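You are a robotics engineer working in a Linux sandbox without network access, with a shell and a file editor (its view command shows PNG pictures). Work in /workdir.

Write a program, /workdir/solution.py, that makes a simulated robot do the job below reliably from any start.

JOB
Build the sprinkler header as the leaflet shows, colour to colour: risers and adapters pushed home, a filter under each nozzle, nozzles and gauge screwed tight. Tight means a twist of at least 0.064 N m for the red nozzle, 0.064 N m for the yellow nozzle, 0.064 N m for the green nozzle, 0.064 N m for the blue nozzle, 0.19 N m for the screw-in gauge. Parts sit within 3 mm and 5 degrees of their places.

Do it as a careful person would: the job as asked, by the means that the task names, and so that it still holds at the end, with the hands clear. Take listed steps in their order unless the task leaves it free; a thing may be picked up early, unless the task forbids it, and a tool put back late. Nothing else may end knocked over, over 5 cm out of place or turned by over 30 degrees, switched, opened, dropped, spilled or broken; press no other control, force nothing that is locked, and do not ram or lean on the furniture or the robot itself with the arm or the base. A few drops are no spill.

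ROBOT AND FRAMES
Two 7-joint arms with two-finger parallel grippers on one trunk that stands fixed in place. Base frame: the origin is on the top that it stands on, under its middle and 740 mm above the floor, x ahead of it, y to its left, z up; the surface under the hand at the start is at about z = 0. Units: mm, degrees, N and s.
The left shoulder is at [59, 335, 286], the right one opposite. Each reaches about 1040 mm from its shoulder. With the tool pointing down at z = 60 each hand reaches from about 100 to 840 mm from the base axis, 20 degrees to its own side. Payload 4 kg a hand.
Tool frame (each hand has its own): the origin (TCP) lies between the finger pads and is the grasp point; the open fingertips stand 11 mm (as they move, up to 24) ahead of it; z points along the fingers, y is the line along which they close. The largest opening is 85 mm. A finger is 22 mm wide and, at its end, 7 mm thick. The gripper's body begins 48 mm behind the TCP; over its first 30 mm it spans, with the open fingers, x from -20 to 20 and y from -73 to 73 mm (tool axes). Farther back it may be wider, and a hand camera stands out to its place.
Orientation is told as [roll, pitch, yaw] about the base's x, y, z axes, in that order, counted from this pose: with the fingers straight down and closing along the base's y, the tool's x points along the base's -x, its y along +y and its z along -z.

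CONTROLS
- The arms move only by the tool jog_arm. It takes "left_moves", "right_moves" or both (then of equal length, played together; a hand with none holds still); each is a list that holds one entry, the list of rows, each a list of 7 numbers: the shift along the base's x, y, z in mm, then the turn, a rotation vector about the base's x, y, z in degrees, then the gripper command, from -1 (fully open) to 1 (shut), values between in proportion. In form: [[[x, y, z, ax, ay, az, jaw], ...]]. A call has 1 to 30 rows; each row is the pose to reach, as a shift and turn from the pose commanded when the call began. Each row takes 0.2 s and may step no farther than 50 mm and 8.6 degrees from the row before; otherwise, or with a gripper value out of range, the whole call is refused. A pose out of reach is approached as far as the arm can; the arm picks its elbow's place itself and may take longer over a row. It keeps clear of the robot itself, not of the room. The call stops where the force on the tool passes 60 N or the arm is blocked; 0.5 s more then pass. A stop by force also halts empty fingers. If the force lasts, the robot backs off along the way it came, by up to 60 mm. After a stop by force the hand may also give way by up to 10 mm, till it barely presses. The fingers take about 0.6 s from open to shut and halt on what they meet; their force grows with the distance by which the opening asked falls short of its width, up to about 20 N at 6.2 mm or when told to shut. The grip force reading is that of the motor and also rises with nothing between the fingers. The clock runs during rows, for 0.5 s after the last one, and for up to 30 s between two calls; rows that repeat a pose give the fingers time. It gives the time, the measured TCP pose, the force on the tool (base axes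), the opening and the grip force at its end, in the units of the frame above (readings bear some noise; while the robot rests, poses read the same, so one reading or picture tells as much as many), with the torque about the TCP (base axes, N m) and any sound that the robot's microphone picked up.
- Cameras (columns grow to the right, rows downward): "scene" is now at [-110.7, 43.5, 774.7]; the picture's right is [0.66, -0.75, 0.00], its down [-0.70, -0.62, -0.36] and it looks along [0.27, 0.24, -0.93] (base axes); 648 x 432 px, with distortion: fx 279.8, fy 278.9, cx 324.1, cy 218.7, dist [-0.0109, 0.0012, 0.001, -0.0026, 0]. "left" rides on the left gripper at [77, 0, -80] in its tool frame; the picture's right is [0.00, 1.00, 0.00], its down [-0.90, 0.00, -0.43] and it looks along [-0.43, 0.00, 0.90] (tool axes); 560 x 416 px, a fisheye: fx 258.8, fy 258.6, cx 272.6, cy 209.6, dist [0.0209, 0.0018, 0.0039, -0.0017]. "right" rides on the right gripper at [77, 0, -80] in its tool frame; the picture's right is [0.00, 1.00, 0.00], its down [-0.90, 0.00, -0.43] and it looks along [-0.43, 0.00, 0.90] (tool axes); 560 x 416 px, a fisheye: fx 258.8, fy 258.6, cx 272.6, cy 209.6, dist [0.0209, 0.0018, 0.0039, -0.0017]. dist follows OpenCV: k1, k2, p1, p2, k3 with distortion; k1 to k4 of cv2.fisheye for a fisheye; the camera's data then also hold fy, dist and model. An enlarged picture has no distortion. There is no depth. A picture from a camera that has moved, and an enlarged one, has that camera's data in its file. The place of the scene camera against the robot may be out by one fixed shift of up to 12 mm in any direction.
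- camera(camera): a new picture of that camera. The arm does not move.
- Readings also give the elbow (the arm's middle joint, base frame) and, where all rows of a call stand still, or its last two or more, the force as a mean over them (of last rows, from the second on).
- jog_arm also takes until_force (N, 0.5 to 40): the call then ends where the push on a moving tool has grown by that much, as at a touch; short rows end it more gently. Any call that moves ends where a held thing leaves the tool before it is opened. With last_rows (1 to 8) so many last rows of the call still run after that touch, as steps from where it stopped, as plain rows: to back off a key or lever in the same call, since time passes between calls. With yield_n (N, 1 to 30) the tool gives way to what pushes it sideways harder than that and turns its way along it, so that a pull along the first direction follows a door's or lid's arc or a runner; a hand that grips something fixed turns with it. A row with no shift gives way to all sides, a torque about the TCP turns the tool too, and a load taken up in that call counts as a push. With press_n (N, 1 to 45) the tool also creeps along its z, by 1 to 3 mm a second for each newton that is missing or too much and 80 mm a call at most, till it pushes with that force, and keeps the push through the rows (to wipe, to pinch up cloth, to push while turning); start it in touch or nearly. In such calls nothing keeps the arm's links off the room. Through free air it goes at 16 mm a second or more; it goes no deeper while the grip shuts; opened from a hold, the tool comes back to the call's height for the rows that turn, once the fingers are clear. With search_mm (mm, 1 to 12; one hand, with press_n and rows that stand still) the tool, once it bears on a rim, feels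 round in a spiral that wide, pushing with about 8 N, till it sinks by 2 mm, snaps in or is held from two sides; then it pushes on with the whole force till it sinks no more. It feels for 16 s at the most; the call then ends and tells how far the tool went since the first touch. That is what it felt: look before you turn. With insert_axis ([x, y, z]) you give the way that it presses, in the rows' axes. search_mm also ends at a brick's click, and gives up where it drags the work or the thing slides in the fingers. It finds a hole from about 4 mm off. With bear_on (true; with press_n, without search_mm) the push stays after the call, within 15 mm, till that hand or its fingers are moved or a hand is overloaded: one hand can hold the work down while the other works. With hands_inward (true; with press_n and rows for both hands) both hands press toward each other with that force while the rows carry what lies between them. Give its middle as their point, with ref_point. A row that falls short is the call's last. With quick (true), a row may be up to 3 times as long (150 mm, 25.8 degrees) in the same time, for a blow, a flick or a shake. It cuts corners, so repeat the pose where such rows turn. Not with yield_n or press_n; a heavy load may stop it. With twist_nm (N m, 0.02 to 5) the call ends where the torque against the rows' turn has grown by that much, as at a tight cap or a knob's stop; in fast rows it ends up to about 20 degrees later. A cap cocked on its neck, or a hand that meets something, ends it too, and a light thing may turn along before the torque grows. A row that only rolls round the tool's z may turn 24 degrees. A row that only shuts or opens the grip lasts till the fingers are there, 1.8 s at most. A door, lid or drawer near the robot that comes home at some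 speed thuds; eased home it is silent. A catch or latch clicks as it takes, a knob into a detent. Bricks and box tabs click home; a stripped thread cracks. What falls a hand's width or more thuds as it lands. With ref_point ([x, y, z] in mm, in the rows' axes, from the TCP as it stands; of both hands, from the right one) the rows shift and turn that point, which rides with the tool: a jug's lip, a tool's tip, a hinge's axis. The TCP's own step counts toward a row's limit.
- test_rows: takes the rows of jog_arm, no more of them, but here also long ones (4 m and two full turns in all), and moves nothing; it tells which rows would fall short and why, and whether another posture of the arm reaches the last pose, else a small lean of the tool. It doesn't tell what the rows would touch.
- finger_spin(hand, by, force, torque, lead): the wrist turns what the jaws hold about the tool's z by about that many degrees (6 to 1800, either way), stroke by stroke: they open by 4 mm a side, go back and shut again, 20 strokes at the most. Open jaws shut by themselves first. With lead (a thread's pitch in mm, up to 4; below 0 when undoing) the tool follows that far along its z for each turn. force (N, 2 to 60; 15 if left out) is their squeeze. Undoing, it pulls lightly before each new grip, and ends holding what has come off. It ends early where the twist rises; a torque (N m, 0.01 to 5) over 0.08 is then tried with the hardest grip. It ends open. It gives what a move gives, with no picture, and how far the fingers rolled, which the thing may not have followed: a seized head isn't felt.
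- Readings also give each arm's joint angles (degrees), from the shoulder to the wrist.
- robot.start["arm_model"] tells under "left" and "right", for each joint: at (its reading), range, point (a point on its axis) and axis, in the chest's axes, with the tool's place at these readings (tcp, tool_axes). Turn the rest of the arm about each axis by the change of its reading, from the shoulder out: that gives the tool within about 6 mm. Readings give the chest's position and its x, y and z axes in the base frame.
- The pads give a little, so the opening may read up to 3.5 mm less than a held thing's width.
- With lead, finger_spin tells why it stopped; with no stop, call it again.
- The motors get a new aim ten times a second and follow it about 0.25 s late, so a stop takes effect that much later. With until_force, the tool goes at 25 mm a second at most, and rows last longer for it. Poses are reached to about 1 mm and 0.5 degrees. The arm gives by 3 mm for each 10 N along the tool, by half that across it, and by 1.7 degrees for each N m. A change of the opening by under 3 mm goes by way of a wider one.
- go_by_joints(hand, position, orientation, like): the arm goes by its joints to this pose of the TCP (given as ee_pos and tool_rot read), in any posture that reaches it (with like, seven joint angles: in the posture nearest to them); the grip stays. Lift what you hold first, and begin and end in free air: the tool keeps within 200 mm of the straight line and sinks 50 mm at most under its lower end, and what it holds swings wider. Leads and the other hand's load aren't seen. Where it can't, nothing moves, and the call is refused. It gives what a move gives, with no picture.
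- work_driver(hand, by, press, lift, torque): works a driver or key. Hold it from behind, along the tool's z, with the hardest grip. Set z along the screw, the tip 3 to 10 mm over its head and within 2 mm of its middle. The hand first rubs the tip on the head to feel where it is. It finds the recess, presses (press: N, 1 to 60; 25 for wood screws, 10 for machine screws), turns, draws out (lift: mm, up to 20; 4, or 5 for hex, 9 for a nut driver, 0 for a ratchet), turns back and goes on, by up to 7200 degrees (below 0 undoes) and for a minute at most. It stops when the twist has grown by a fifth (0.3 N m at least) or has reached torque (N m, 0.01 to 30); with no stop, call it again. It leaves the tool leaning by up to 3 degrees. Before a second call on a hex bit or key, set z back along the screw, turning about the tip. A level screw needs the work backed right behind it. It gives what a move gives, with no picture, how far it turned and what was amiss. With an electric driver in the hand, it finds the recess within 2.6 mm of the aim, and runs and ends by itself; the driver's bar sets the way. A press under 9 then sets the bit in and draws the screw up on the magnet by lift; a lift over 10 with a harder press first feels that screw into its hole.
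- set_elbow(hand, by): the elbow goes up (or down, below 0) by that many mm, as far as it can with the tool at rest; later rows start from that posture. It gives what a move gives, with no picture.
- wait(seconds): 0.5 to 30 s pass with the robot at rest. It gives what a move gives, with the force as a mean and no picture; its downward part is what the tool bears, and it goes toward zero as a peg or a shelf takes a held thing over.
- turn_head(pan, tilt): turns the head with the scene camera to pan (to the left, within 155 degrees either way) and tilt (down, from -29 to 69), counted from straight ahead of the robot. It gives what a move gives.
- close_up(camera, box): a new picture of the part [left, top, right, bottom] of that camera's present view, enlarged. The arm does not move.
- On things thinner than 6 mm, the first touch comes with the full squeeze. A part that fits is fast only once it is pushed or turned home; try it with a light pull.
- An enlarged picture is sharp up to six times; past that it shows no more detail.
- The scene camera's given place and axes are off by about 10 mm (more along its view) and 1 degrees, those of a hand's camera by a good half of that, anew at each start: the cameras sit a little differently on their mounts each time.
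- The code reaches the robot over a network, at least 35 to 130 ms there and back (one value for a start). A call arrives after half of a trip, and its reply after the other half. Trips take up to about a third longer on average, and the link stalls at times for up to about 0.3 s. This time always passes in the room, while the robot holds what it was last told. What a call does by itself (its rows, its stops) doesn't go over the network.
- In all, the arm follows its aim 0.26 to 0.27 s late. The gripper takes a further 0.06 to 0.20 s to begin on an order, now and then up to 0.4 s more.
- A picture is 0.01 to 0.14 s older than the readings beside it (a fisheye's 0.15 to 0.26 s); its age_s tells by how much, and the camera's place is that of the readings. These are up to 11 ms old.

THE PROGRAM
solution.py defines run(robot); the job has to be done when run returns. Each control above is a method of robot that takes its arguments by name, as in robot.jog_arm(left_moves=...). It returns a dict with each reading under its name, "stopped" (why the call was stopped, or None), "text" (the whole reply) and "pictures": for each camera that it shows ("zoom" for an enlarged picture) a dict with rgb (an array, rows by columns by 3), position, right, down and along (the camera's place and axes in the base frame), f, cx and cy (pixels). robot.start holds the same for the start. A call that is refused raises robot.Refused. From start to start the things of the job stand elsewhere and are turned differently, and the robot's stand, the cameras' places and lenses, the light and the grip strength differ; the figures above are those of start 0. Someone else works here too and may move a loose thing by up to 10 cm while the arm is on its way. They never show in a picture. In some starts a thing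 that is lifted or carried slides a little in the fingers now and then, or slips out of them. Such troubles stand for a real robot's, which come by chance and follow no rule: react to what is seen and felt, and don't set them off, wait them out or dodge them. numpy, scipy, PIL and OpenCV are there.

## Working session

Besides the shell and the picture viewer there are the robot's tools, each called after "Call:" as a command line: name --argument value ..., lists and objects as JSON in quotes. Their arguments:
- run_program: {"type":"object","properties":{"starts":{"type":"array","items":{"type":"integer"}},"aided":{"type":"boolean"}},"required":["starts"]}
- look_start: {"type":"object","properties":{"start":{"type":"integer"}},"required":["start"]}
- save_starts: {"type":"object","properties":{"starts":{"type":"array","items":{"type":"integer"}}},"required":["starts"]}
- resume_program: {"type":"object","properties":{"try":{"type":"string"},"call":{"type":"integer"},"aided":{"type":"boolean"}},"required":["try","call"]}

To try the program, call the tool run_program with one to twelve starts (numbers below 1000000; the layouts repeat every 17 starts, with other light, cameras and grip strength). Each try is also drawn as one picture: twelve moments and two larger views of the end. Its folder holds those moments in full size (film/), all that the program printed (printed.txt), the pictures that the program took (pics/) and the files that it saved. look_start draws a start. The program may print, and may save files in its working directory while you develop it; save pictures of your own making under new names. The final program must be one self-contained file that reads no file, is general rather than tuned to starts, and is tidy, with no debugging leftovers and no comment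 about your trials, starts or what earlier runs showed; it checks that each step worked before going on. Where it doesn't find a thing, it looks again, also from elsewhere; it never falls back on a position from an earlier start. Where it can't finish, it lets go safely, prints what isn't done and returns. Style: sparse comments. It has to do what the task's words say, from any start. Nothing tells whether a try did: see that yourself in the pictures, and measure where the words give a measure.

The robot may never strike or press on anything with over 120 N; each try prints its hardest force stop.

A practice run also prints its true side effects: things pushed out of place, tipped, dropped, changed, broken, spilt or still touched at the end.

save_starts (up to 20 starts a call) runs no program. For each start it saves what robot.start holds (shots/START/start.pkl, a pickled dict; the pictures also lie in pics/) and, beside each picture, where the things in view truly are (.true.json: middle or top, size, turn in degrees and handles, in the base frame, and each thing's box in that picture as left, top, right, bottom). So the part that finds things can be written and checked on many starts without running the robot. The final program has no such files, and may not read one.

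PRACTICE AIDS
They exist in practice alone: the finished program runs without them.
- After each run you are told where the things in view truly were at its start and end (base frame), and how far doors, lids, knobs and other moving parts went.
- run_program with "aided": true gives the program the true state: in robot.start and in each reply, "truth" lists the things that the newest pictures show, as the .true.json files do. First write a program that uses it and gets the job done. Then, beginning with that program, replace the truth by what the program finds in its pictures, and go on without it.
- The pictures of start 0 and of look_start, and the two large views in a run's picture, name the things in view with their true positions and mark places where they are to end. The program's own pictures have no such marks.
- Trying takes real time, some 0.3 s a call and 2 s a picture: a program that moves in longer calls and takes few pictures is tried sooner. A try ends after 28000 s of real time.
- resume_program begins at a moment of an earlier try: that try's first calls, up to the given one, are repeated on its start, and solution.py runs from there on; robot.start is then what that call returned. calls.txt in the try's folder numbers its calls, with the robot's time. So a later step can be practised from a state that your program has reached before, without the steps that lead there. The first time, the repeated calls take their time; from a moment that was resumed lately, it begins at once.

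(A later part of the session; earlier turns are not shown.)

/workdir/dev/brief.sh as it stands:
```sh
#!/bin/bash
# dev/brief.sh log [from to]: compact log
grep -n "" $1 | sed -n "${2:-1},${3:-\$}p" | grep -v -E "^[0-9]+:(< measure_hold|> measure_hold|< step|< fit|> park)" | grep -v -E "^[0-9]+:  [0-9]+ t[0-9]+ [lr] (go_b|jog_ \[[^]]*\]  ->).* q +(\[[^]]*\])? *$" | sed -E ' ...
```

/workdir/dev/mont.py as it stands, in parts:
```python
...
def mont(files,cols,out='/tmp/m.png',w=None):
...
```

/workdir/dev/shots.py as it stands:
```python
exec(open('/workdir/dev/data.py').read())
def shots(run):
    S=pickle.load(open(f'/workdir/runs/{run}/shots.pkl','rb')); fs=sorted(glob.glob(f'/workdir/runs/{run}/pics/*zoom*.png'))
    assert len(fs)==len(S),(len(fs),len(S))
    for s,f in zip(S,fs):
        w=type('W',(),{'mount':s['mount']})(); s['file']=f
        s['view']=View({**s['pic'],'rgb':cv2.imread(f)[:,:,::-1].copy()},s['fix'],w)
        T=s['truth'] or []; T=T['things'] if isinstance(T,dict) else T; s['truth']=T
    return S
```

```bash
cd /workdir; W=210 dev/brief.sh runs/021_start3/log.txt | grep -n -E "step|lower|heard|match|follow|seen|press_n|until_force': (4|22|28|5)|fing|put|!|tamp|stands" | cut -d: -f2- | sed -n 18,150p
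```

```text
104: match M([212.8 324.4 -0. ] e0.50 p0.77 r0.54 s0.79)
109: seen Hold([5.9 -0. 42.6] lean0.1) -> [M([212.5 323.6 0. ] e0.46 p0.52 r0.56 s0.53) Hold([5.6 0.7 42.6] lean0.1)]
118:< follow [M([159.4 99.1 66.1] ax[-0.01, -0.0, 1.0] e0.57 p0.99 r0.71 s1.26) Hold([6. 0.9 42.6] lean-0.3)]
121:> lower right [159.9 99.3 0. ] R 0
126: 91 t153 r jog_ [0. 0. -8. 0. 0. 0. 1.] {'until_force': 4} -> [155.1 103.7 42.9] [-0. -1. 150.] F [-1.1 0.2 0.7] gap 27.3 q TOUCH5 
127: put yellow adapter [159.9 99.3 0. ] [0.0, 0.0, 1.0] from [212.8 324.4 -0. ]
130:> step gauge None 0
139: match M([204.7 -38.7 18. ] e0.76 p0.79 r0.70 s1.20)
147: seen Hold([2.4 -0. 49.7] lean-3.9) -> [M([204.3 -39.6 18.1] e0.68 p0.43 r0.43 s0.59) Hold([1.7 0.1 49.7] lean-3.9)]
155:< follow [M([250. 419.5 109.7] ax[0.01, -0.0, 1.0] e0.72 p0.96 r0.49 s1.39) Hold([1.6 -0.4 49.2] lean-3.3)]
159: match M([250.8 420.2 0. ] e0.69 p0.73 r0.28 s1.01)
160:> lower left [250.8 420.2 61. ] R 4.00
164: 115 t202 l jog_ [0. 0. -12. 0. 0. 0. 1.] {'until_force': 4} -> [251.5 420.3 109. ] [-0. -4. -160.] F [-0.7 -0.2 0.4] gap 42.2 q TOUCH8 
167:> stands gauge 0
169: match M([250.5 419.9 61. ] e0.74 p0.97 r0.70 s1.44)
170:< stands True
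177: 123 t266 l fing {'by': 720, 'force': 30, 'torque': 0.28, 'lead': 1.5} -> [251.8 419.6 109.4] [1. 2. 30.] F [-0.9 -0.4 -0.2] gap 63.7 q [-82 42 -87 140 54 55 106] ['fingers rolled: 720.0']
178: 124 t331 l fing {'by': 720, 'force': 30, 'torque': 0.28, 'lead': 1.5} -> [250.7 419.3 108.7] [1. 2. 29.] F [-0.2 0.1 0.3] gap 63.7 q [-82 43 -88 141 55 56 105] ['fingers rolled: 720.0']
179: 125 t403 l fing {'by': 720, 'force': 30, 'torque': 0.28, 'lead': 1.5} -> [250.9 419.6 108.7] [3. 0. 105.] F [0.1 -0.7 -0.3] gap 62.6 q [-79 29 -71 140 43 41 48] the twist at the wrist rose to the torque as
182:> stands gauge 0
184: match M([250.3 419.5 52.1] e0.78 p0.95 r0.79 s1.49)
185:< stands True
186:> step riser red 1
194: match M([137.5 563.8 10. ] e0.56 p0.66 r0.85 s0.93)
202: seen Hold([8.3 0. 62.4] lean-10.0) -> [M([136.7 562.3 10.1] e0.38 p0.29 r0.82 s0.35) Hold([8. -0.4 62.4] lean-10.0)]
211:< follow [M([250.8 349.6 110.5] ax[-0.01, -0.01, 1.0] e0.45 p0.97 r0.82 s1.23) Hold([8.8 -0.3 62.3] lean-11.0)]
215: match M([249.8 348.9 0. ] e0.78 p1.00 r0.63 s1.57)
216:> lower left [249.8 348.9 47.5] R 17.50
218: 149 t442 l jog_ [0. 0. -25.5 0. 0. 0. 1. ] {'until_force': 4} -> [251.4 351.7 126.7] [-0. -11. -110.] F [-0.7 0.2 0.6] gap 27.2 q TOUCH6 
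219: 150 t446 l jog_ [0. 0. 0. 0. 0. 0. 1.] {'press_n': 10, 'search_mm': 4, 'insert_axis': [0, 0, -1]} -> [251.1 352.8 115.7] [-1. -11. -110.] F [1.1 0.3 0.8] gap 27.2 q stopped in row 2 (left hand): it sank an
220: 151 t448 l jog_ [0. 0. -14.4 0. 0. 0. 1. ] {'until_force': 22} -> [251.9 352.7 110.2] [-1. -11. -110.] F [-0.6 -0.9 0.6] gap 26.8 q TOUCH9 ['heard: snap']
224:> stands red riser 1
226: match M([250.6 349.5 47.5] e0.56 p0.99 r0.85 s1.39)
227:< stands True
228:> step riser yellow 2
236: match M([179.9 636.9 10. ] e0.56 p0.32 r0.86 s0.45)
244: seen Hold([-6.9 -0. 78.8] lean0.0) -> [M([179.9 636.3 10. ] e0.56 p0.26 r0.83 s0.37) Hold([-7.5 -0.2 78.8] lean0.0)]
253:< follow [M([250.8 280.4 109.7] ax[-0.01, -0.01, 1.0] e0.59 p0.98 r0.84 s1.39) Hold([-6.5 0. 78.8] lean-0.4)]
257: match M([249.7 279. 0. ] e0.63 p1.00 r0.58 s1.27)
258:> lower left [249.7 279. 47.5] R 17.50
263: 179 t488 l jog_ [0. 0. -25.5 0. 0. 0. 1. ] {'until_force': 4} -> [256.1 281.2 137.8] [-0. 0. -160.] F [1.2 -0.3 -2.3] gap 27.2 q TOUCH8 
264: 180 t491 l jog_ [0. 0. -20.5 0. 0. 0. 1. ] {'until_force': 22} -> [256.4 281.3 126.3] [-0. 0. -160.] F [-0.7 1.1 0.5] gap 27.2 q TOUCH12 ['heard: snap']
268:> stands yellow riser 2
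270: match M([250.4 278.6 47.5] e0.58 p0.98 r0.86 s1.40)
271:< stands True
272:> step riser green 3
279: match M([122.5 621.9 10. ] e0.61 p0.77 r0.85 s1.13)
286: seen Hold([0.4 0. 97.4] lean-0.1) -> [M([123.1 621.1 10. ] e0.56 p0.79 r0.80 s1.08) Hold([-0.2 -0.6 97.4] lean-0.1)]
295:< follow [M([250.4 209. 110.2] e0.53 p0.87 r0.82 s1.17) Hold([0.4 -0.4 97.4] lean-0.5)]
299: match M([249.6 209.3 0. ] e0.54 p1.00 r0.45 s1.08)
300:> lower left [249.6 209.3 47.5] R 17.50
302: 203 t529 l jog_ [0. 0. -25.5 0. 0. 0. 1. ] {'until_force': 4} -> [249.9 209.8 157.4] [-0. -0. -100.] F [1.7 -0.5 -1.1] gap 26.7 q TOUCH8 
303: 204 t532 l jog_ [0. 0. -21.5 0. 0. 0. 1. ] {'until_force': 22} -> [251. 209.1 145. ] [0. -1. -100.] F [0.2 -0.8 0.2] gap 26.7 q TOUCH12 ['heard: snap']
307:> stands green riser 3
309: match M([251. 207.8 47.5] e0.51 p0.83 r0.85 s1.14)
310:< stands True
311:> step riser blue 4
317: match M([195.8 579. 10. ] e0.64 p0.70 r0.85 s1.05)
325: seen Hold([-0.5 0. 115.9] lean0.0) -> [M([196.1 578.4 10. ] e0.58 p0.70 r0.80 s0.97) Hold([-0.8 -0.5 115.9] lean0.0)]
333:< follow [M([249.6 138.8 110.1] e0.55 p0.91 r0.82 s1.25) Hold([-1.3 -0.3 115.9] lean0.0)]
337: match M([249.8 139.1 0. ] e0.53 p1.00 r0.38 s1.07)
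338:> lower left [249.8 139.1 47.5] R 17.50
340: 226 t566 l jog_ [0. 0. -25.5 0. 0. 0. 1. ] {'until_force': 4} -> [250.4 140.3 178.6] [0. 0. -110.] F [-0.6 0.2 -0.6] gap 27.1 q TOUCH6 
341: 227 t570 l jog_ [0. 0. 0. 0. 0. 0. 1.] {'press_n': 10, 'search_mm': 4, 'insert_axis': [0, 0, -1]} -> [250.4 138.4 168.5] [-0. 1. -110.] F [-0.8 0.6 0.7] gap 27.1 q stopped in row 2 (left hand): it sank and
342: 228 t572 l jog_ [0. 0. -14.1 0. 0. 0. 1. ] {'until_force': 22} -> [251.3 137.3 163.2] [-0. 1. -110.] F [-0.3 1.1 -0.3] gap 27.1 q TOUCH10 ['heard: snap']
346:> stands blue riser 4
348: match M([250.9 136.1 47.5] e0.50 p0.98 r0.85 s1.33)
349:< stands True
350:> step adapter red 1
357: match M([285.7 466.9 0. ] e0.55 p0.96 r0.82 s1.31)
363: seen Hold([-4.2 -0. 44.4] lean-3.8) -> [M([285.3 466.7 0. ] e0.52 p0.87 r0.80 s1.16) Hold([-4.7 0. 44.4] lean-3.8)]
371:< follow [M([250.2 349.4 157.9] ax[0.01, 0.0, 1.0] e0.60 p0.98 r0.82 s1.39) Hold([-4.4 -0. 43.9] lean-3.4)]
375: match M([250.3 349.8 47.5] e0.60 p0.96 r0.86 s1.40)
376:> lower left [250.3 349.8 97.5] R 15.00
378: 249 t607 l jog_ [0. 0. -23. 0. 0. 0. 1.] {'until_force': 4} -> [256.9 351.7 150. ] [0. -4. -170.] F [-0.5 -0.6 -3.2] gap 26.7 q TOUCH8 
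380: 251 t611 l jog_ [0. 0. -18.1 0. 0. 0. 1. ] {'until_force': 22} -> [257.6 350.9 141.6] [-0. -4. -170.] F [-1.1 1.3 0.1] gap 26.7 q TOUCH11 ['heard: snap']
384:> stands red adapter 1
386: match M([250.4 349.7 97.5] e0.60 p0.97 r0.81 s1.36)
387:< stands True
388:> step adapter yellow 2
397: match M([160.1 100.3 0. ] e0.58 p1.02 r0.52 s1.17)
402: seen Hold([0.3 0. 42.5] lean-0.4) -> [M([159.4 100.2 0. ] e0.58 p0.95 r0.64 s1.16) Hold([-0.1 1. 42.5] lean-0.4)]
410:< follow [M([250.1 279.1 173. ] ax[0.02, -0.01, 1.0] e0.59 p0.98 r0.67 s1.24) Hold([-0.3 1.1 45. ] lean1.0)]
414: match M([250.5 278.5 47.5] e0.63 p1.00 r0.85 s1.48)
415:> lower right [250.5 278.5 115.5] R 15.00
420: 275 t650 r jog_ [0. 0. -23. 0. 0. 0. 1.] {'until_force': 4} -> [250.6 280.2 172.6] [0. 1. 140.] F [0.2 0.6 -0.6] gap 26.3 q TOUCH7 
421: 276 t654 r jog_ [0. 0. -21.1 0. 0. 0. 1. ] {'until_force': 22} -> [250.9 281.1 160.3] [-0. 1. 140.] F [-0.9 -0.7 11.5] gap 26.3 q ['heard: snap']
425:> stands yellow adapter 2
427: match M([251. 279.5 115.5] e0.62 p0.90 r0.67 s1.17)
428:< stands True
429:> step adapter green 3
437: match M([158.4 456.2 0. ] e0.55 p0.74 r0.41 s0.82)
445: seen Hold([-10. 0. 44.7] lean20.0) -> [M([158.8 455.8 -0.2] e0.47 p0.73 r0.41 s0.68) Hold([-10.5 0.4 44.7] lean20.0)]
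453:< follow [M([249.5 209.1 193.2] ax[0.01, 0.0, 1.0] e0.52 p0.53 r0.46 s0.56) Hold([-10.2 0.6 45.3] lean19.4)]
457: match M([251. 208.2 47.5] e0.26 p0.46 r0.03 s0.24)
458:> lower right [249.8 209.3 133.5] R 15.00
461: 301 t695 r jog_ [0. 0. -23. 0. 0. 0. 1.] {'until_force': 4} -> [253.3 205.4 193.5] [0. 20. -40.] F [-0.7 -0.2 0.9] gap 26.7 q TOUCH6 
462: 302 t699 r jog_ [0. 0. 0. 0. 0. 0. 1.] {'press_n': 10, 'search_mm': 4, 'insert_axis': [0, 0, -1]} -> [254.5 204.7 183.4] [1. 20. -40.] F [0.3 0.1 1.1] gap 26.7 q stopped in row 2 (right hand): it sank and 
466: 306 t704 r jog_ [0. 0. -13. 0. 0. 0. 1.] {'until_force': 22} -> [253.5 205.3 178.7] [1. 20. -40.] F [1.1 0.2 12. ] gap 26.7 q ['heard: snap']
470:> stands green adapter 3
472: match M([249.6 209.6 133.5] e0.62 p0.60 r0.58 s0.74)
473:< stands True
474:> step adapter blue 4
482: match M([118.7 394.6 0. ] e0.53 p1.01 r0.85 s1.40)
487: seen Hold([15.1 -0. 42.9] lean-30.0) -> [M([118.6 392.5 1. ] e0.29 p0.94 r0.62 s0.86) Hold([13.1 0.3 42.9] lean-30.0)]
496:< follow [M([249.3 141.7 211.8] ax[-0.02, -0.08, 1.0] e0.54 p1.00 r0.85 s1.40) Hold([17.1 -0.2 41.1] lean-35.0)]
501:< follow [M([249.8 139.3 211.8] ax[0.0, -0.01, 1.0] e0.55 p0.98 r0.84 s1.36) Hold([17.1 -0.3 41. ] lean-35.4)]
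505: match M([250.8 135.7 47.5] e0.43 p1.00 r0.85 s1.29)
506:> lower left [250.8 135.7 151.5] R 15.00
511: 332 t750 l jog_ [0. 0. -23. 0. 0. 0. 1.] {'until_force': 4} -> [252.6 144.7 211.9] [0. -35. -100.] F [0.4 0.6 0. ] gap 26.9 q TOUCH4 
512: 333 t767 l jog_ [0. 0. 0. 0. 0. 0. 1.] {'press_n': 10, 'search_mm': 4, 'insert_axis': [0, 0, -1]} -> [253.1 144.1 211.3] [-0. -35. -100.] F [0.7 0.9 9.7] gap 26.9 q ['the left tool went since the first tou
513:! lower: the blue adapter is caught on the rim
514:! fit: the blue adapter is caught on the rim
515:! step: the blue adapter is caught on the rim
517:> step adapter blue 4
524:< follow [M([249.8 139.3 211.3] ax[0.0, -0.01, 1.0] e0.56 p0.99 r0.83 s1.38) Hold([17.1 -0.3 40.9] lean-35.8)]
528: match M([250.7 136.4 47.5] e0.47 p1.00 r0.86 s1.33)
529:> lower left [250.7 136.4 151.5] R 15.00
531: 339 t776 l jog_ [0. 0. -23. 0. 0. 0. 1.] {'until_force': 4} -> [253.1 146.5 209.8] [-0. -36. -100.] F [-0.2 0.6 -0.9] gap 26.9 q TOUCH5 
532: 340 t794 l jog_ [0. 0. 0. 0. 0. 0. 1.] {'press_n': 10, 'search_mm': 4, 'insert_axis': [0, 0, -1]} -> [254.8 143.5 199.2] [-0. -36. -100.] F [-0.1 2.9 7.4] gap 26.9 q ['the left tool went since the first to
536: 344 t799 l jog_ [0. 0. -12.9 0. 0. 0. 1. ] {'until_force': 22} -> [251.9 149.9 194.6] [-0. -36. -100.] F [-0.3 1. -1.8] gap 26.9 q TOUCH8 ['heard: snap']
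540:> stands blue adapter 4
542: match M([250.5 138.8 151.5] e0.45 p0.99 r0.85 s1.29)
543:< stands True
544:> step filter None 1
552: match M([149.7 -19.3 12. ] e0.52 p0.16 r0.00 s0.17)
553:! pick: the filter is not where it was
554:! step: the filter is not where it was
556:> step filter None 1
561: put filter [149.4 -19.4 12. ] [0.0, 0.0, 1.0] 
563: match M([103.2 -22.5 12. ] e0.51 p0.15 r0.00 s0.16)
564:! pick: the filter is not where it was
565:! step: the filter is not where it was
```

View /workdir/runs/021_start3/film.png

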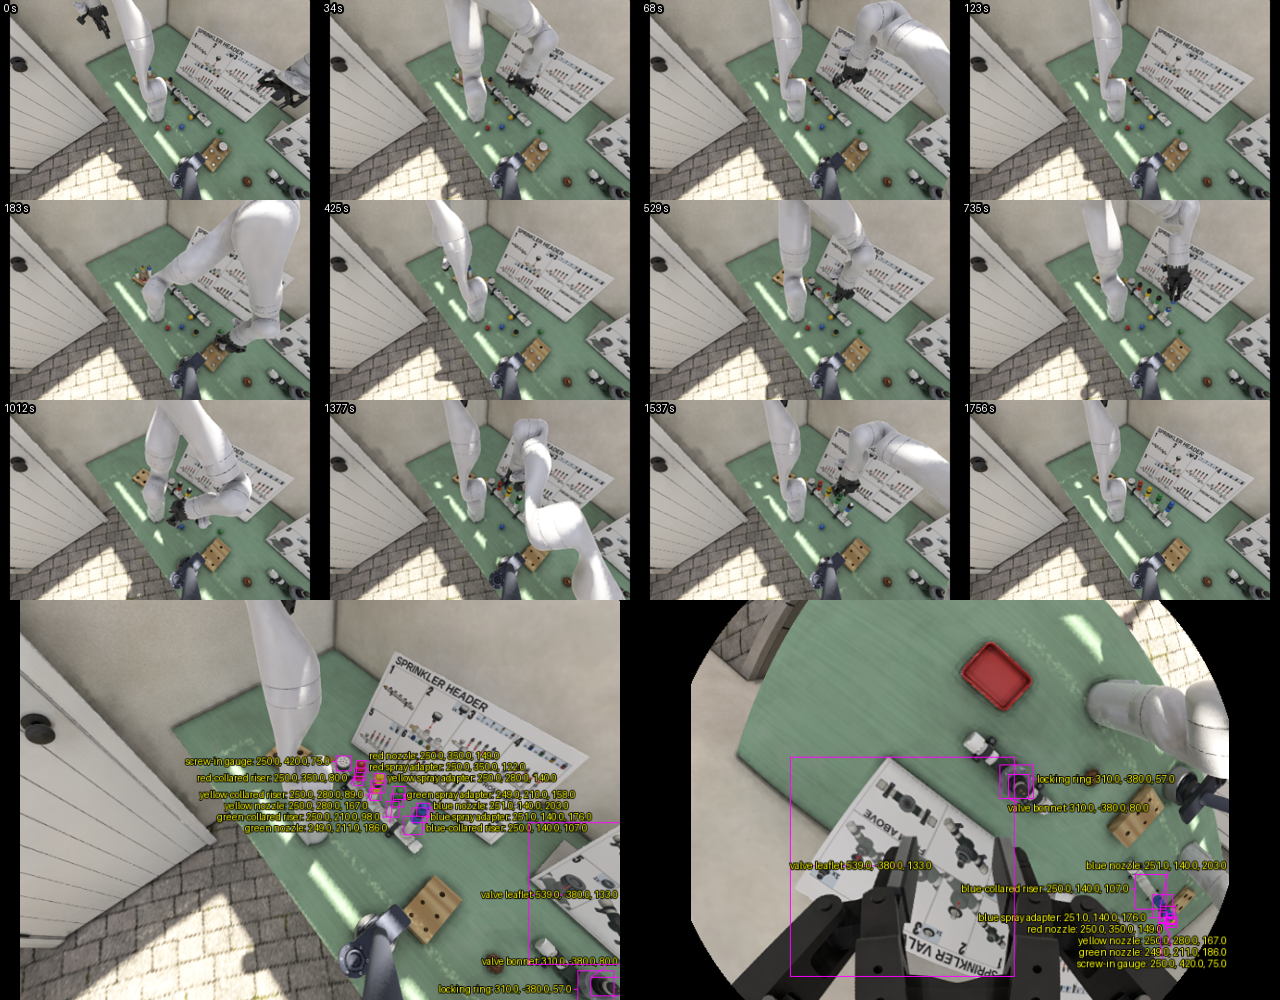

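```bash
cd /workdir; W=230 dev/brief.sh runs/021_start3/log.txt 544 | grep -E "> step|heard|match|follow|seen|press_n|until_force': (4|22|28|5)|fing|put|! [pfl]|tamp" | cut -c1-200 | sed -n '1,200p' | grep -v "^[0-9]*: *match.*r0.00 s0.[12]" | awk 'NR>14' | head -90; grep -n "went since" runs/021_start3/log.txt | sed -E 's/.*gap [0-9.]+ q//' | cut -c1-400
```

```text
610: 382 t852 l jog_ [0. 0. -29. 0. 0. 0. 1.] {'until_force': 4} -> [252.4 348.2 171.1] [0. 1. -70.] F [0.9 0.5 0.9] gap 13.7 q TOUCH15 
617: match M([250.7 348.7 124.5] e0.63 p1.03 r0.00 s1.31)
619:> step filter None 2
628:! pick: the filter is not where it was
631:> step filter None 2
636: put filter [150.1 -20.2 12. ] [0.0, 0.0, 1.0] 
638: match M([107. -68.8 12. ] e0.67 p0.59 r0.00 s0.79)
646: seen Hold([0.1 -0. 46.3] lean-0.1) -> [M([106.7 -69. 12. ] e0.40 p0.14 r0.00 s0.11) Hold([0.1 -0.1 46.3] lean-0.1)]
655:< follow [M([249.7 279.6 208.4] ax[0.01, -0.01, 1.0] e0.53 p0.70 r0.00 s0.74) Hold([-0. -0.3 45.8] lean0.5)]
659: match M([251.7 279.8 115.5] e0.59 p0.90 r0.62 s1.08)
665: 415 t899 l jog_ [0. 0. -29. 0. 0. 0. 1.] {'until_force': 4} -> [252. 280.2 188.5] [0. 0. 140.] F [0.3 -0.5 0.8] gap 13.6 q TOUCH16 
673: match M([249. 279.3 142.5] e0.61 p1.03 r0.00 s1.25)
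675:> step filter None 3
684:! pick: the filter is not where it was
687:> step filter None 3
694:! pick: the filter is not where it was
697:> step filter None 3
702: put filter [149.2 -20. 12. ] [0.0, 0.0, 1.0] 
703: put filter [152.1 -66.1 12. ] [0.0, 0.0, 1.0] 
709: match M([150.3 -19.4 12. ] e0.68 p0.95 r0.00 s1.30)
715: seen Hold([0.5 -0. 46.2] lean-0.3) -> [M([150.2 -19.3 12. ] e0.42 p0.16 r0.00 s0.14) Hold([0.4 0.1 46.2] lean-0.3)]
723:< follow [M([250.7 209.4 226.1] ax[-0.01, -0.01, 1.0] e0.48 p0.84 r0.00 s0.81) Hold([0.3 -0.3 46.2] lean0.1)]
727: match M([248.8 209.7 133.5] e0.55 p0.92 r0.74 s1.19)
731: 451 t945 l jog_ [0. 0. -29. 0. 0. 0. 1.] {'until_force': 4} -> [249.2 210. 206.8] [0. 0. 80.] F [0.4 0.4 1. ] gap 13.3 q TOUCH16 
739: match M([250. 209.4 160.5] e0.59 p1.03 r0.00 s1.22)
741:> step filter None 4
749:! pick: the filter is not where it was
752:> step filter None 4
757: put filter [152.2 -66.1 12. ] [0.0, 0.0, 1.0] 
764:! pick: the filter is not where it was
767:> step filter None 4
772: put filter [152. -66.3 12. ] [0.0, 0.0, 1.0] 
778: match M([153.4 -65.5 12. ] e0.72 p0.66 r0.00 s0.96)
783: seen Hold([0.3 -0. 46.4] lean-0.1) -> [M([154. -65.7 12. ] e0.42 p0.17 r0.00 s0.14) Hold([-0.2 -0.6 46.4] lean-0.1)]
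791:< follow [M([249.8 139.8 244.2] ax[-0.0, -0.01, 1.0] e0.53 p0.81 r0.00 s0.86) Hold([0. -0.5 46.4] lean0.5)]
795: match M([251.2 141.6 151.5] e0.60 p0.87 r0.73 s1.16)
801: 490 t994 l jog_ [0. 0. -29. 0. 0. 0. 1.] {'until_force': 4} -> [250.8 142.4 225.4] [0. 0. 80.] F [-1.2 -0.4 0.3] gap 13.6 q TOUCH16 
807: match M([248.7 139.8 178.5] e0.61 p1.03 r0.00 s1.25)
809:> step nozzle red 1
816: put red nozzle [110.6 224.4 -0. ] [0.0, 0.0, 1.0] from [56.1 221.5 0. ]
817:! pick: the red nozzle has been moved
820:> step nozzle red 1
829: put red nozzle [135.9 224. 0. ] [0.0, 0.0, 1.0] from [110.6 224.4 -0. ]
830:! pick: the red nozzle has been moved
833:> step nozzle red 1
839: match M([135.6 224.2 0. ] e0.65 p1.00 r0.81 s1.46)
847: seen Hold([2.9 0. 32.1] lean-10.0) -> [M([134.9 224. 0. ] e0.57 p0.87 r0.84 s1.23) Hold([2.8 0.8 32.1] lean-10.0)]
855:< follow [M([250.3 349. 199.4] ax[-0.01, 0.02, 1.0] e0.56 p0.94 r0.84 s1.32) Hold([3.3 0.8 32. ] lean-11.4)]
859: match M([250.2 349.9 124.5] e0.59 p1.03 r0.00 s1.22)
863: 524 t1055 r jog_ [0. 0. -12.2 0. 0. 0. 1. ] {'until_force': 4} -> [252.4 348. 179.4] [0. -11. 120.] F [-0.2 0.8 0.3] gap 24.9 q 
871: match M([253.3 344.3 150.3] e0.55 p1.00 r0.82 s1.37)
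881: 536 t1138 l fing {'by': 720, 'force': 30, 'torque': 0.085, 'lead': 1.5} -> [249.9 349.8 177.9] [0. -0. -180.] F [-0.5 -0.3 0.1] gap 37.2 q [-4 -5 2 138 0 47 6] ['fingers rolled: 720.0']
882: 537 t1197 l fing {'by': 720, 'force': 30, 'torque': 0.085, 'lead': 1.5} -> [249.8 349.9 175.5] [0. -0. -172.] F [0. -0.4 0. ] gap 37.2 q [-4 -4 2 139 0 46 -1] the twist at the wrist rose to the t
887: match M([254.2 350.3 145.5] e0.56 p1.00 r0.87 s1.44)
889:> step nozzle yellow 2
898: match M([208.5 185.7 -0. ] e0.66 p1.00 r0.67 s1.34)
906: seen Hold([5.7 -0. 33.8] lean-20.0) -> [M([208.7 186.3 0.1] e0.56 p0.97 r0.72 s1.24) Hold([5.5 0.5 33.8] lean-20.0)]
915:< follow [M([248.7 279.4 216.7] ax[0.01, 0.0, 1.0] e0.54 p1.00 r0.72 s1.26) Hold([5.8 0.5 33.7] lean-20.6)]
919: match M([250.1 279.6 142.5] e0.58 p1.03 r0.00 s1.20)
923: 562 t1247 r jog_ [0. 0. -12.2 0. 0. 0. 1. ] {'until_force': 4} -> [245.4 275.1 198.9] [-0. -21. 30.] F [0.1 -1. 0.1] gap 24.2 q 
931: match M([242.4 275.2 168.3] e0.51 p1.02 r0.62 s1.16)
941: 575 t1312 r fing {'by': 720, 'force': 30, 'torque': 0.085, 'lead': 1.5} -> [249.9 278.2 195.9] [0. -0. -180.] F [0.2 0.5 -0.4] gap 37.6 q [76 51 9 48 -7 82 -69] ['fingers rolled: 720.0']
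942: 576 t1377 r fing {'by': 720, 'force': 30, 'torque': 0.085, 'lead': 1.5} -> [251.5 278.8 194.9] [0. -0. 56.] F [0.7 0.8 0.3] gap 37.4 q [92 58 60 49 -48 91 -175] ['fingers rolled: 700.0']
943: 577 t1437 r fing {'by': 720, 'force': 30, 'torque': 0.085, 'lead': 1.5} -> [251. 278.9 194.6] [0. -1. 134.] F [-0.3 -0.5 0.4] gap 36.3 q [81 52 24 48 -20 83 -109] the twist at the wrist rose to t
948: match M([252.5 276.2 163.5] e0.57 p1.01 r0.69 s1.27)
950:> step nozzle green 3
958: match M([278.5 16. 0. ] e0.52 p0.96 r0.87 s1.33)
966: seen Hold([-0.4 -0. 32. ] lean0.1) -> [M([277.9 14.7 -0. ] e0.54 p0.74 r0.89 s1.06) Hold([-0.7 0.9 32. ] lean0.1)]
974:< follow [M([249.9 209.3 234.9] ax[-0.01, -0.01, 1.0] e0.54 p0.53 r0.89 s0.76) Hold([-0.4 0.8 32. ] lean-0.9)]
978: match M([250.1 208.2 160.5] e0.59 p1.02 r0.00 s1.20)
981: 600 t1473 r jog_ [0. 0. -12.2 0. 0. 0. 1. ] {'until_force': 4} -> [250. 209.4 215.9] [0. -1. -120.] F [-0.6 0. -0.6] gap 24.3 q 
986: 604 t1537 r fing {'by': 720, 'force': 30, 'torque': 0.085, 'lead': 1.5} -> [249.9 210.2 212.7] [-0. -2. -120.] F [-0.9 0.5 -0.4] gap 37.3 q [65 42 -12 64 7 77 -15] ['fingers rolled: 720.0']
987: 605 t1595 r fing {'by': 720, 'force': 30, 'torque': 0.085, 'lead': 1.5} -> [250.8 210.3 210.7] [1. -0. 145.] F [0.6 -0.1 0.4] gap 37.3 q [74 41 8 65 -6 76 -102] the twist at the wrist rose to the
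992: match M([253. 207.7 181.5] e0.50 p0.97 r0.86 s1.31)
994:> step nozzle blue 4
1001: match M([124.4 174.8 0. ] e0.63 p1.00 r0.86 s1.49)
1006: seen Hold([-0. 0. 31.4] lean0.1) -> [M([124. 174.3 -0. ] e0.59 p0.83 r0.88 s1.22) Hold([-0.3 1. 31.4] lean0.1)]
1014:< follow [M([249.5 139.5 253.5] ax[-0.01, -0.02, 1.0] e0.58 p0.90 r0.88 s1.31) Hold([-0.1 0.8 31.4] lean-0.9)]
1018: match M([248.4 138.2 178.5] e0.58 p1.03 r0.00 s1.20)
1021: 624 t1625 r jog_ [0. 0. -12.2 0. 0. 0. 1. ] {'until_force': 4} -> [248. 139.5 232.6] [-0. -1. -120.] F [0.8 0.5 0.7] gap 24.1 q 
1026: 628 t1678 r fing {'by': 720, 'force': 30, 'torque': 0.085, 'lead': 1.5} -> [250.5 140.2 229.3] [0. 0. 60.] F [-0.6 0.4 0.7] gap 37.1 q [84 32 28 80 -15 72 -175] ['fingers rolled: 720.0']
1027: 629 t1746 r fing {'by': 720, 'force': 30, 'torque': 0.085, 'lead': 1.5} -> [251.1 140.1 226.8] [1. -0. 130.] F [-0.8 -0.5 0.1] gap 36.3 q [72 31 8 80 -5 70 -114] the twist at the wrist rose to t
1032: match M([253.2 136.6 199.5] e0.55 p1.01 r0.84 s1.40)
  stopped in row 2 (left hand): it sank and bears again, or is held from two sides; the commanded pose is now th ['the left tool went since the first touch: [0.0, 0.8, -10.4]']
  stopped in row 2 (left hand): it sank and bears again, or is held from two sides; the commanded pose is now th ['the left tool went since the first touch: [0.0, -1.8, -6.3]']
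  stopped in row 2 (right hand): it sank and bears again, or is held from two sides; the commanded pose is now t ['the right tool went since the first touch: [0.7, -0.4, -10.0]']
   ['the left tool went since the first touch: [0.3, -0.5, -0.2]']
   ['the left tool went since the first touch: [2.3, -3.0, -6.1]']
```

```bash
cd /workdir; grep -n -B8 -m1 "^! " runs/021_start5/log.txt | cut -c1-260; echo; W=250 dev/brief.sh runs/021_start2/log.txt | grep -n -A22 "step riser green" | head -26 | cut -d: -f2-; grep -n -m1 -B3 "held thing left" runs/021_start2/log.txt | cut -c1-300
```

```text
73-  69 t79 r jog_ [ 0.   0.  -5.3 -0.1  0.1  0.1 -1. ]  -> [276.7 306.  191.6] [  -0.    0. -160.] F [-0.4 -0.5  0.7] gap 85.3 q   
74-  70 camera right 
75-  71 close_up right 
76-  72 close_up right 
77-  73 close_up right 
78-  74 close_up right 
79-> park right <<run_path>.Blocks object at 0x7fb32bf86120> cpu14
80-  75 t86 r jog_ [  0.   0. 100.   0.   0.   0.  -1.]  -> [277.7 304.9 275.8] [   0.    0. -160.] F [-0.3 -0.4 -0.1] gap 85.3 q   ['right hand out of reach, approached as far as the arm can: row 4 (row 4: joint 4 at its end (1 is at the shoulder); short by 1
81:! park: the right arm stopped on its way (out of reach)

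262:> step riser green 3
> pick Plan(61 left green riser lean-20 f[28.7 0. 95.3] at[190.2 412.3 109.3] to[249.7 10.1 47.5])
 182 camera left [([186.0, 411.0, 61.0], 0)]
 183 close_up left [([186.0, 411.0, 61.0], 0)]
 match M([185.8 409.7 10. ] e0.52 p0.32 r0.85 s0.43)
 185 t472 l jog_ [0. 0. -47.5 0. 0. 0. 0. ] {'until_force': 8} -> [189.9 414.1 109.4] [-0. -20. -140.] F [-0.3 0.2 0.4] gap 41.1 q 
 189 close_up left [([186.0, 410.0, 61.0], 1)]
 seen Hold([28.9 -0. 95.2] lean-20.1) -> [M([185.8 408.7 10.2] e0.39 p0.32 r0.82 s0.39) Hold([28.2 0.8 95.2] lean-20.1)]
> fit left 3
> hover left [249.7 10.1 47.5] 17.50 3
 192 t483 l go_b -> [259.6 24.4 253.3] [-0. -20. -130.] F [0.4 0.5 0.1] gap 0.0 q [38 11 -2 109 -22 62 -79] stopped (left hand): the held thing left the tool; the commanded pose is now the measured one ['heard: thud', 'stopped (left hand): the he
! hover: the left arm did not arrive (stopped (left hand): the held thing left the tool; the commanded pose is now the measured one)
! fit: the left arm did not arrive (stopped (left hand): the held thing left the tool; the commanded pose is now the measured one)
! step: the left arm did not arrive (stopped (left hand): the held thing left the tool; the commanded pose is now the measured one)
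> recover
287:> step riser green 3
> search green riser
 195 camera left [([309.0, 16.0, 13.0], 88)]
 put yellow nozzle [180.9 182.1 0. ] [0.0, 0.0, 1.0] from [179.7 178.2 0. ]
 197 camera left [([309.0, 16.0, 13.0], 88)]
 199 camera left [([309.0, 16.0, 13.0], 88)]
 201 camera left [([309.0, 16.0, 13.0], 88)]
 203 camera left [([309.0, 16.0, 13.0], 88)]
 205 camera left [([309.0, 16.0, 13.0], 88)]
 207 camera left [([309.0, 16.0, 13.0], 88)]
 put filter [226.3 -215.8 12. ] [0.0, 0.0, 1.0] from [225.9 -211.4 12. ]
278-> fit left 3 cpu68
279-> hover left [249.7  10.1  47.5] 17.50 3 cpu68
280-  191 t479 l jog_ [  0.   0. 120.   0.   0.   0.   1.]  -> [189.1 414.6 254.5] [  -0.  -20. -140.] F [0.2 0.6 0.3] gap 26.9 q   
281:  192 t483 l go_b   -> [259.6  24.4 253.3] [  -0.  -20. -130.] F [0.4 0.5 0.1] gap 0.0 q [ 38  11  -2 109 -22  62 -79] stopped (left hand): the held thing left the tool; the commanded pose is now the measured one ['heard: thud', 'stopped (left hand): the held thing left the tool; the commanded p
```

```bash
cd /workdir; cat dev/offline.py dev/plantest.py; cat > /tmp/v1.py <<'E'
exec(open('/workdir/dev/shots.py').read())
S=shots(sys.argv[1]); ims=[]
for n in map(int,sys.argv[2:]):
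    s=[s for s in S if s['n']==n][0]; ims.append(s['view'].rgb[:,:,::-1].copy())
mont(ims,3)
E
grep -A1 -E "close_up" runs/021_start3/log.txt | grep -B1 -E "12. +\] ax.*r0.00" | grep -v "^--" | cut -c1-90 | paste - - | sed -E 's/\[\(.*\t//' | head -20
```

```text
exec(open('/workdir/dev/data.py').read())
import time
class Mock:
    def __init__(s,n): s.start=pickle.load(open(f'/workdir/shots/{n}/start.pkl','rb'))
    def camera(s,camera): return s.start
def world(n):
    j=Job.__new__(Job); j.rig=Rig(Mock(n)); b=j.bench=Bench(np.array([250. if M[n][0]<272 else 300.,round((M[n][1]-80)/50)*50+80,0.]),90.); b.depths[:]=110
    fs=[np.array(x[1]) for x in LAY[n] if x[0]=='fs']; k=0
    for p in b.loose:
        if p.name=='gauge':
            c=np.mean(fs,0); a=[x[2] for x in LAY[n] if x[0]=='fs'][0]; f=c+76.6*heading(a+90)
        elif p.name=='filter': f=fs[k]; k+=1
        elif n==8 and p.name=='riser' and p.colour in('red','green'): f=np.array([x[1] for x in LAY[n] if x[0]=='yr'][0])+([-60,0,0] if p.colour=='red' else [0,60,0])
        else: f=[np.array(x[1]) for x in LAY[n] if x[0]==p.colour[0]+p.name[0]][0]
        b.put(p,at_height(f,p.kind.racked),UP)
    for a in j.rig.arms:
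        y=min(b.middle[1]+530,700) if a.side=='left' else min(b.middle[1]-450,-520)
        q=[a.solve(np.array([280,y,400.]),tool_axes(w)) for w in (180,)][0][0]; a.rest=q; a.parked=True
        j.rig.state[a.side+'_joint angles']=q
    return j
exec(open('/workdir/dev/offline.py').read())
def d(pl): return f'{pl.arm.side[0]}'+(f'{pl.hold.lean:+.0f}' if abs(pl.hold.lean)>1 else '')+('o' if abs((pl.hold.foot+pl.hold.axis*(16.5-pl.hold.foot[2])/pl.hold.axis[2])[0])>3 else '')+(f'({pl.cost:.0f})' if pl.cost>70 else '')
for n in (map(int,sys.argv[1:]) if sys.argv[1:] else range(17)):
    j=world(n); b=j.bench; out=[]; t=time.time(); b.depths[:]=np.where(abs(b.strips)<260,130,200)
    for p,(name,_,o) in zip(list(b.loose),STEPS):
        if not p.kind.racked and not j.plan(p,[b.seat(name,o)],o,True,EASY+20):
            de=j.detour(p,o,True); tag=p.colour[0]+name[0]
            out.append(f'[{tag} {(p.foot-b.middle)[:2].round()} '+(f'{d(de)}]' if de else 'NONE]'))
            if de: p.foot=de.foot
    for name,col,o in STEPS:
        p=[p for p in b.loose if (p.name,p.colour)==(name,col)][0]
        pl=j.plan(p,[b.seat(name,o)],o)
        tag=(col or ' ')[0].strip()+name[0]
        out.append(f'{tag}:NONE{(p.foot-b.middle)[:2].round()}' if not pl else f'{tag}:{d(pl)}')
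        b.loose.remove(p); b.tops[o]=b.seat(name,o)[2]+p.shape.length
    print(n,' '.join(out),round(time.time()-t),flush=True)
  354 close_up left    match M([149.7 -19.3  12. ] ax[0.0, 0.0, 1.0] e0.52 p0.16 r0.00 s0.17)
  358 close_up left    match M([103.2 -22.5  12. ] ax[0.0, 0.0, 1.0] e0.51 p0.15 r0.00 s0.16)
  362 close_up left    match M([149.5 -19.2  12. ] ax[0.0, 0.0, 1.0] e0.52 p0.16 r0.00 s0.16)
  366 close_up left    match M([102.6 -22.8  12. ] ax[0.0, 0.0, 1.0] e0.65 p0.50 r0.00 s0.65)
  371 close_up left    seen Hold([ 0.6 -0.  46.7] lean-0.1) -> [M([103.3 -23.8  12. ] ax[0.0, -0.0, 1.0] e0.39
  393 close_up left    match M([149.9 -19.   12. ] ax[0.0, 0.0, 1.0] e0.52 p0.16 r0.00 s0.17)
  397 close_up left    match M([107.  -68.8  12. ] ax[0.0, 0.0, 1.0] e0.67 p0.59 r0.00 s0.79)
  404 close_up left    seen Hold([ 0.1 -0.  46.3] lean-0.1) -> [M([106.7 -69.   12. ] ax[-0.0, 0.0, 1.0] e0.40
  427 close_up left    match M([149.8 -19.8  12. ] ax[0.0, 0.0, 1.0] e0.56 p0.18 r0.00 s0.20)
  431 close_up left    match M([153.2 -65.9  12. ] ax[0.0, 0.0, 1.0] e0.54 p0.18 r0.00 s0.19)
  438 close_up left    match M([150.3 -19.4  12. ] ax[0.0, 0.0, 1.0] e0.68 p0.95 r0.00 s1.30)
  443 close_up left    seen Hold([ 0.5 -0.  46.2] lean-0.3) -> [M([150.2 -19.3  12. ] ax[0.0, -0.0, 1.0] e0.42
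  462 close_up left    match M([153.6 -65.7  12. ] ax[0.0, 0.0, 1.0] e0.56 p0.18 r0.00 s0.20)
  469 close_up left    match M([153.4 -65.4  12. ] ax[0.0, 0.0, 1.0] e0.57 p0.18 r0.00 s0.20)
  476 close_up left    match M([153.4 -65.5  12. ] ax[0.0, 0.0, 1.0] e0.72 p0.66 r0.00 s0.96)
  480 close_up left    seen Hold([ 0.3 -0.  46.4] lean-0.1) -> [M([154.  -65.7  12. ] ax[0.0, 0.0, 1.0] e0.42 
```

```bash
cd /workdir; OMP_NUM_THREADS=1 python3 /tmp/v1.py 021_start3 354 366 438 371 194 236 2>&1 | tail -3; grep -n "close_up" runs/021_start3/log.txt | sed -n 60,75p | cut -c1-80
```

```text
    s=[s for s in S if s['n']==n][0]; ims.append(s['view'].rgb[:,:,::-1].copy())
      ~~~~~~~~~~~~~~~~~~~~~~~~~~~^^^
IndexError: list index out of range
308:  208 close_up left [([251.0, 209.0, 98.0], 1)]
316:  212 close_up left [([195.0, 579.0, 70.0], 0)]
324:  219 close_up left [([195.0, 579.0, 70.0], 0)]
332:  223 close_up left [([250.0, 140.0, 170.0], 0)]
336:  224 close_up left [([250.0, 140.0, 170.0], 0)]
347:  232 close_up left [([251.0, 139.0, 107.0], 1)]
356:  237 close_up left [([286.0, 467.0, 24.0], 0)]
362:  242 close_up left [([286.0, 467.0, 24.0], 0)]
370:  246 close_up left [([251.0, 350.0, 182.0], 0)]
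374:  247 close_up left [([251.0, 350.0, 182.0], 0)]
385:  255 close_up left [([251.0, 350.0, 122.0], 1)]
396:  261 close_up right [([160.0, 101.0, 24.0], 0)]
401:  265 close_up right [([160.0, 101.0, 24.0], 0)]
409:  269 close_up right [([252.0, 279.0, 198.0], 2)]
413:  270 close_up right [([252.0, 279.0, 198.0], 2)]
426:  280 close_up right [([252.0, 280.0, 140.0], 1)]
```

```bash
cd /workdir; OMP_NUM_THREADS=1 python3 /tmp/v1.py 021_start3 354 366 438 371 169 443 2>&1 | tail -3; grep -n -B1 "p0.32 r0.86" runs/021_start3/log.txt | cut -c1-100
```

```text
    s=[s for s in S if s['n']==n][0]; ims.append(s['view'].rgb[:,:,::-1].copy())
      ~~~~~~~~~~~~~~~~~~~~~~~~~~~^^^
IndexError: list index out of range
235-  161 close_up left [([180.0, 637.0, 52.0], 0)]
236:   match M([179.9 636.9  10. ] ax[0.0, 0.0, 1.0] e0.56 p0.32 r0.86 s0.45)
```

```bash
cd /workdir; OMP_NUM_THREADS=1 python3 /tmp/v1.py 021_start3 354 366 438 371 161 443 2>&1 | tail -3
```

```text
(no output)
```

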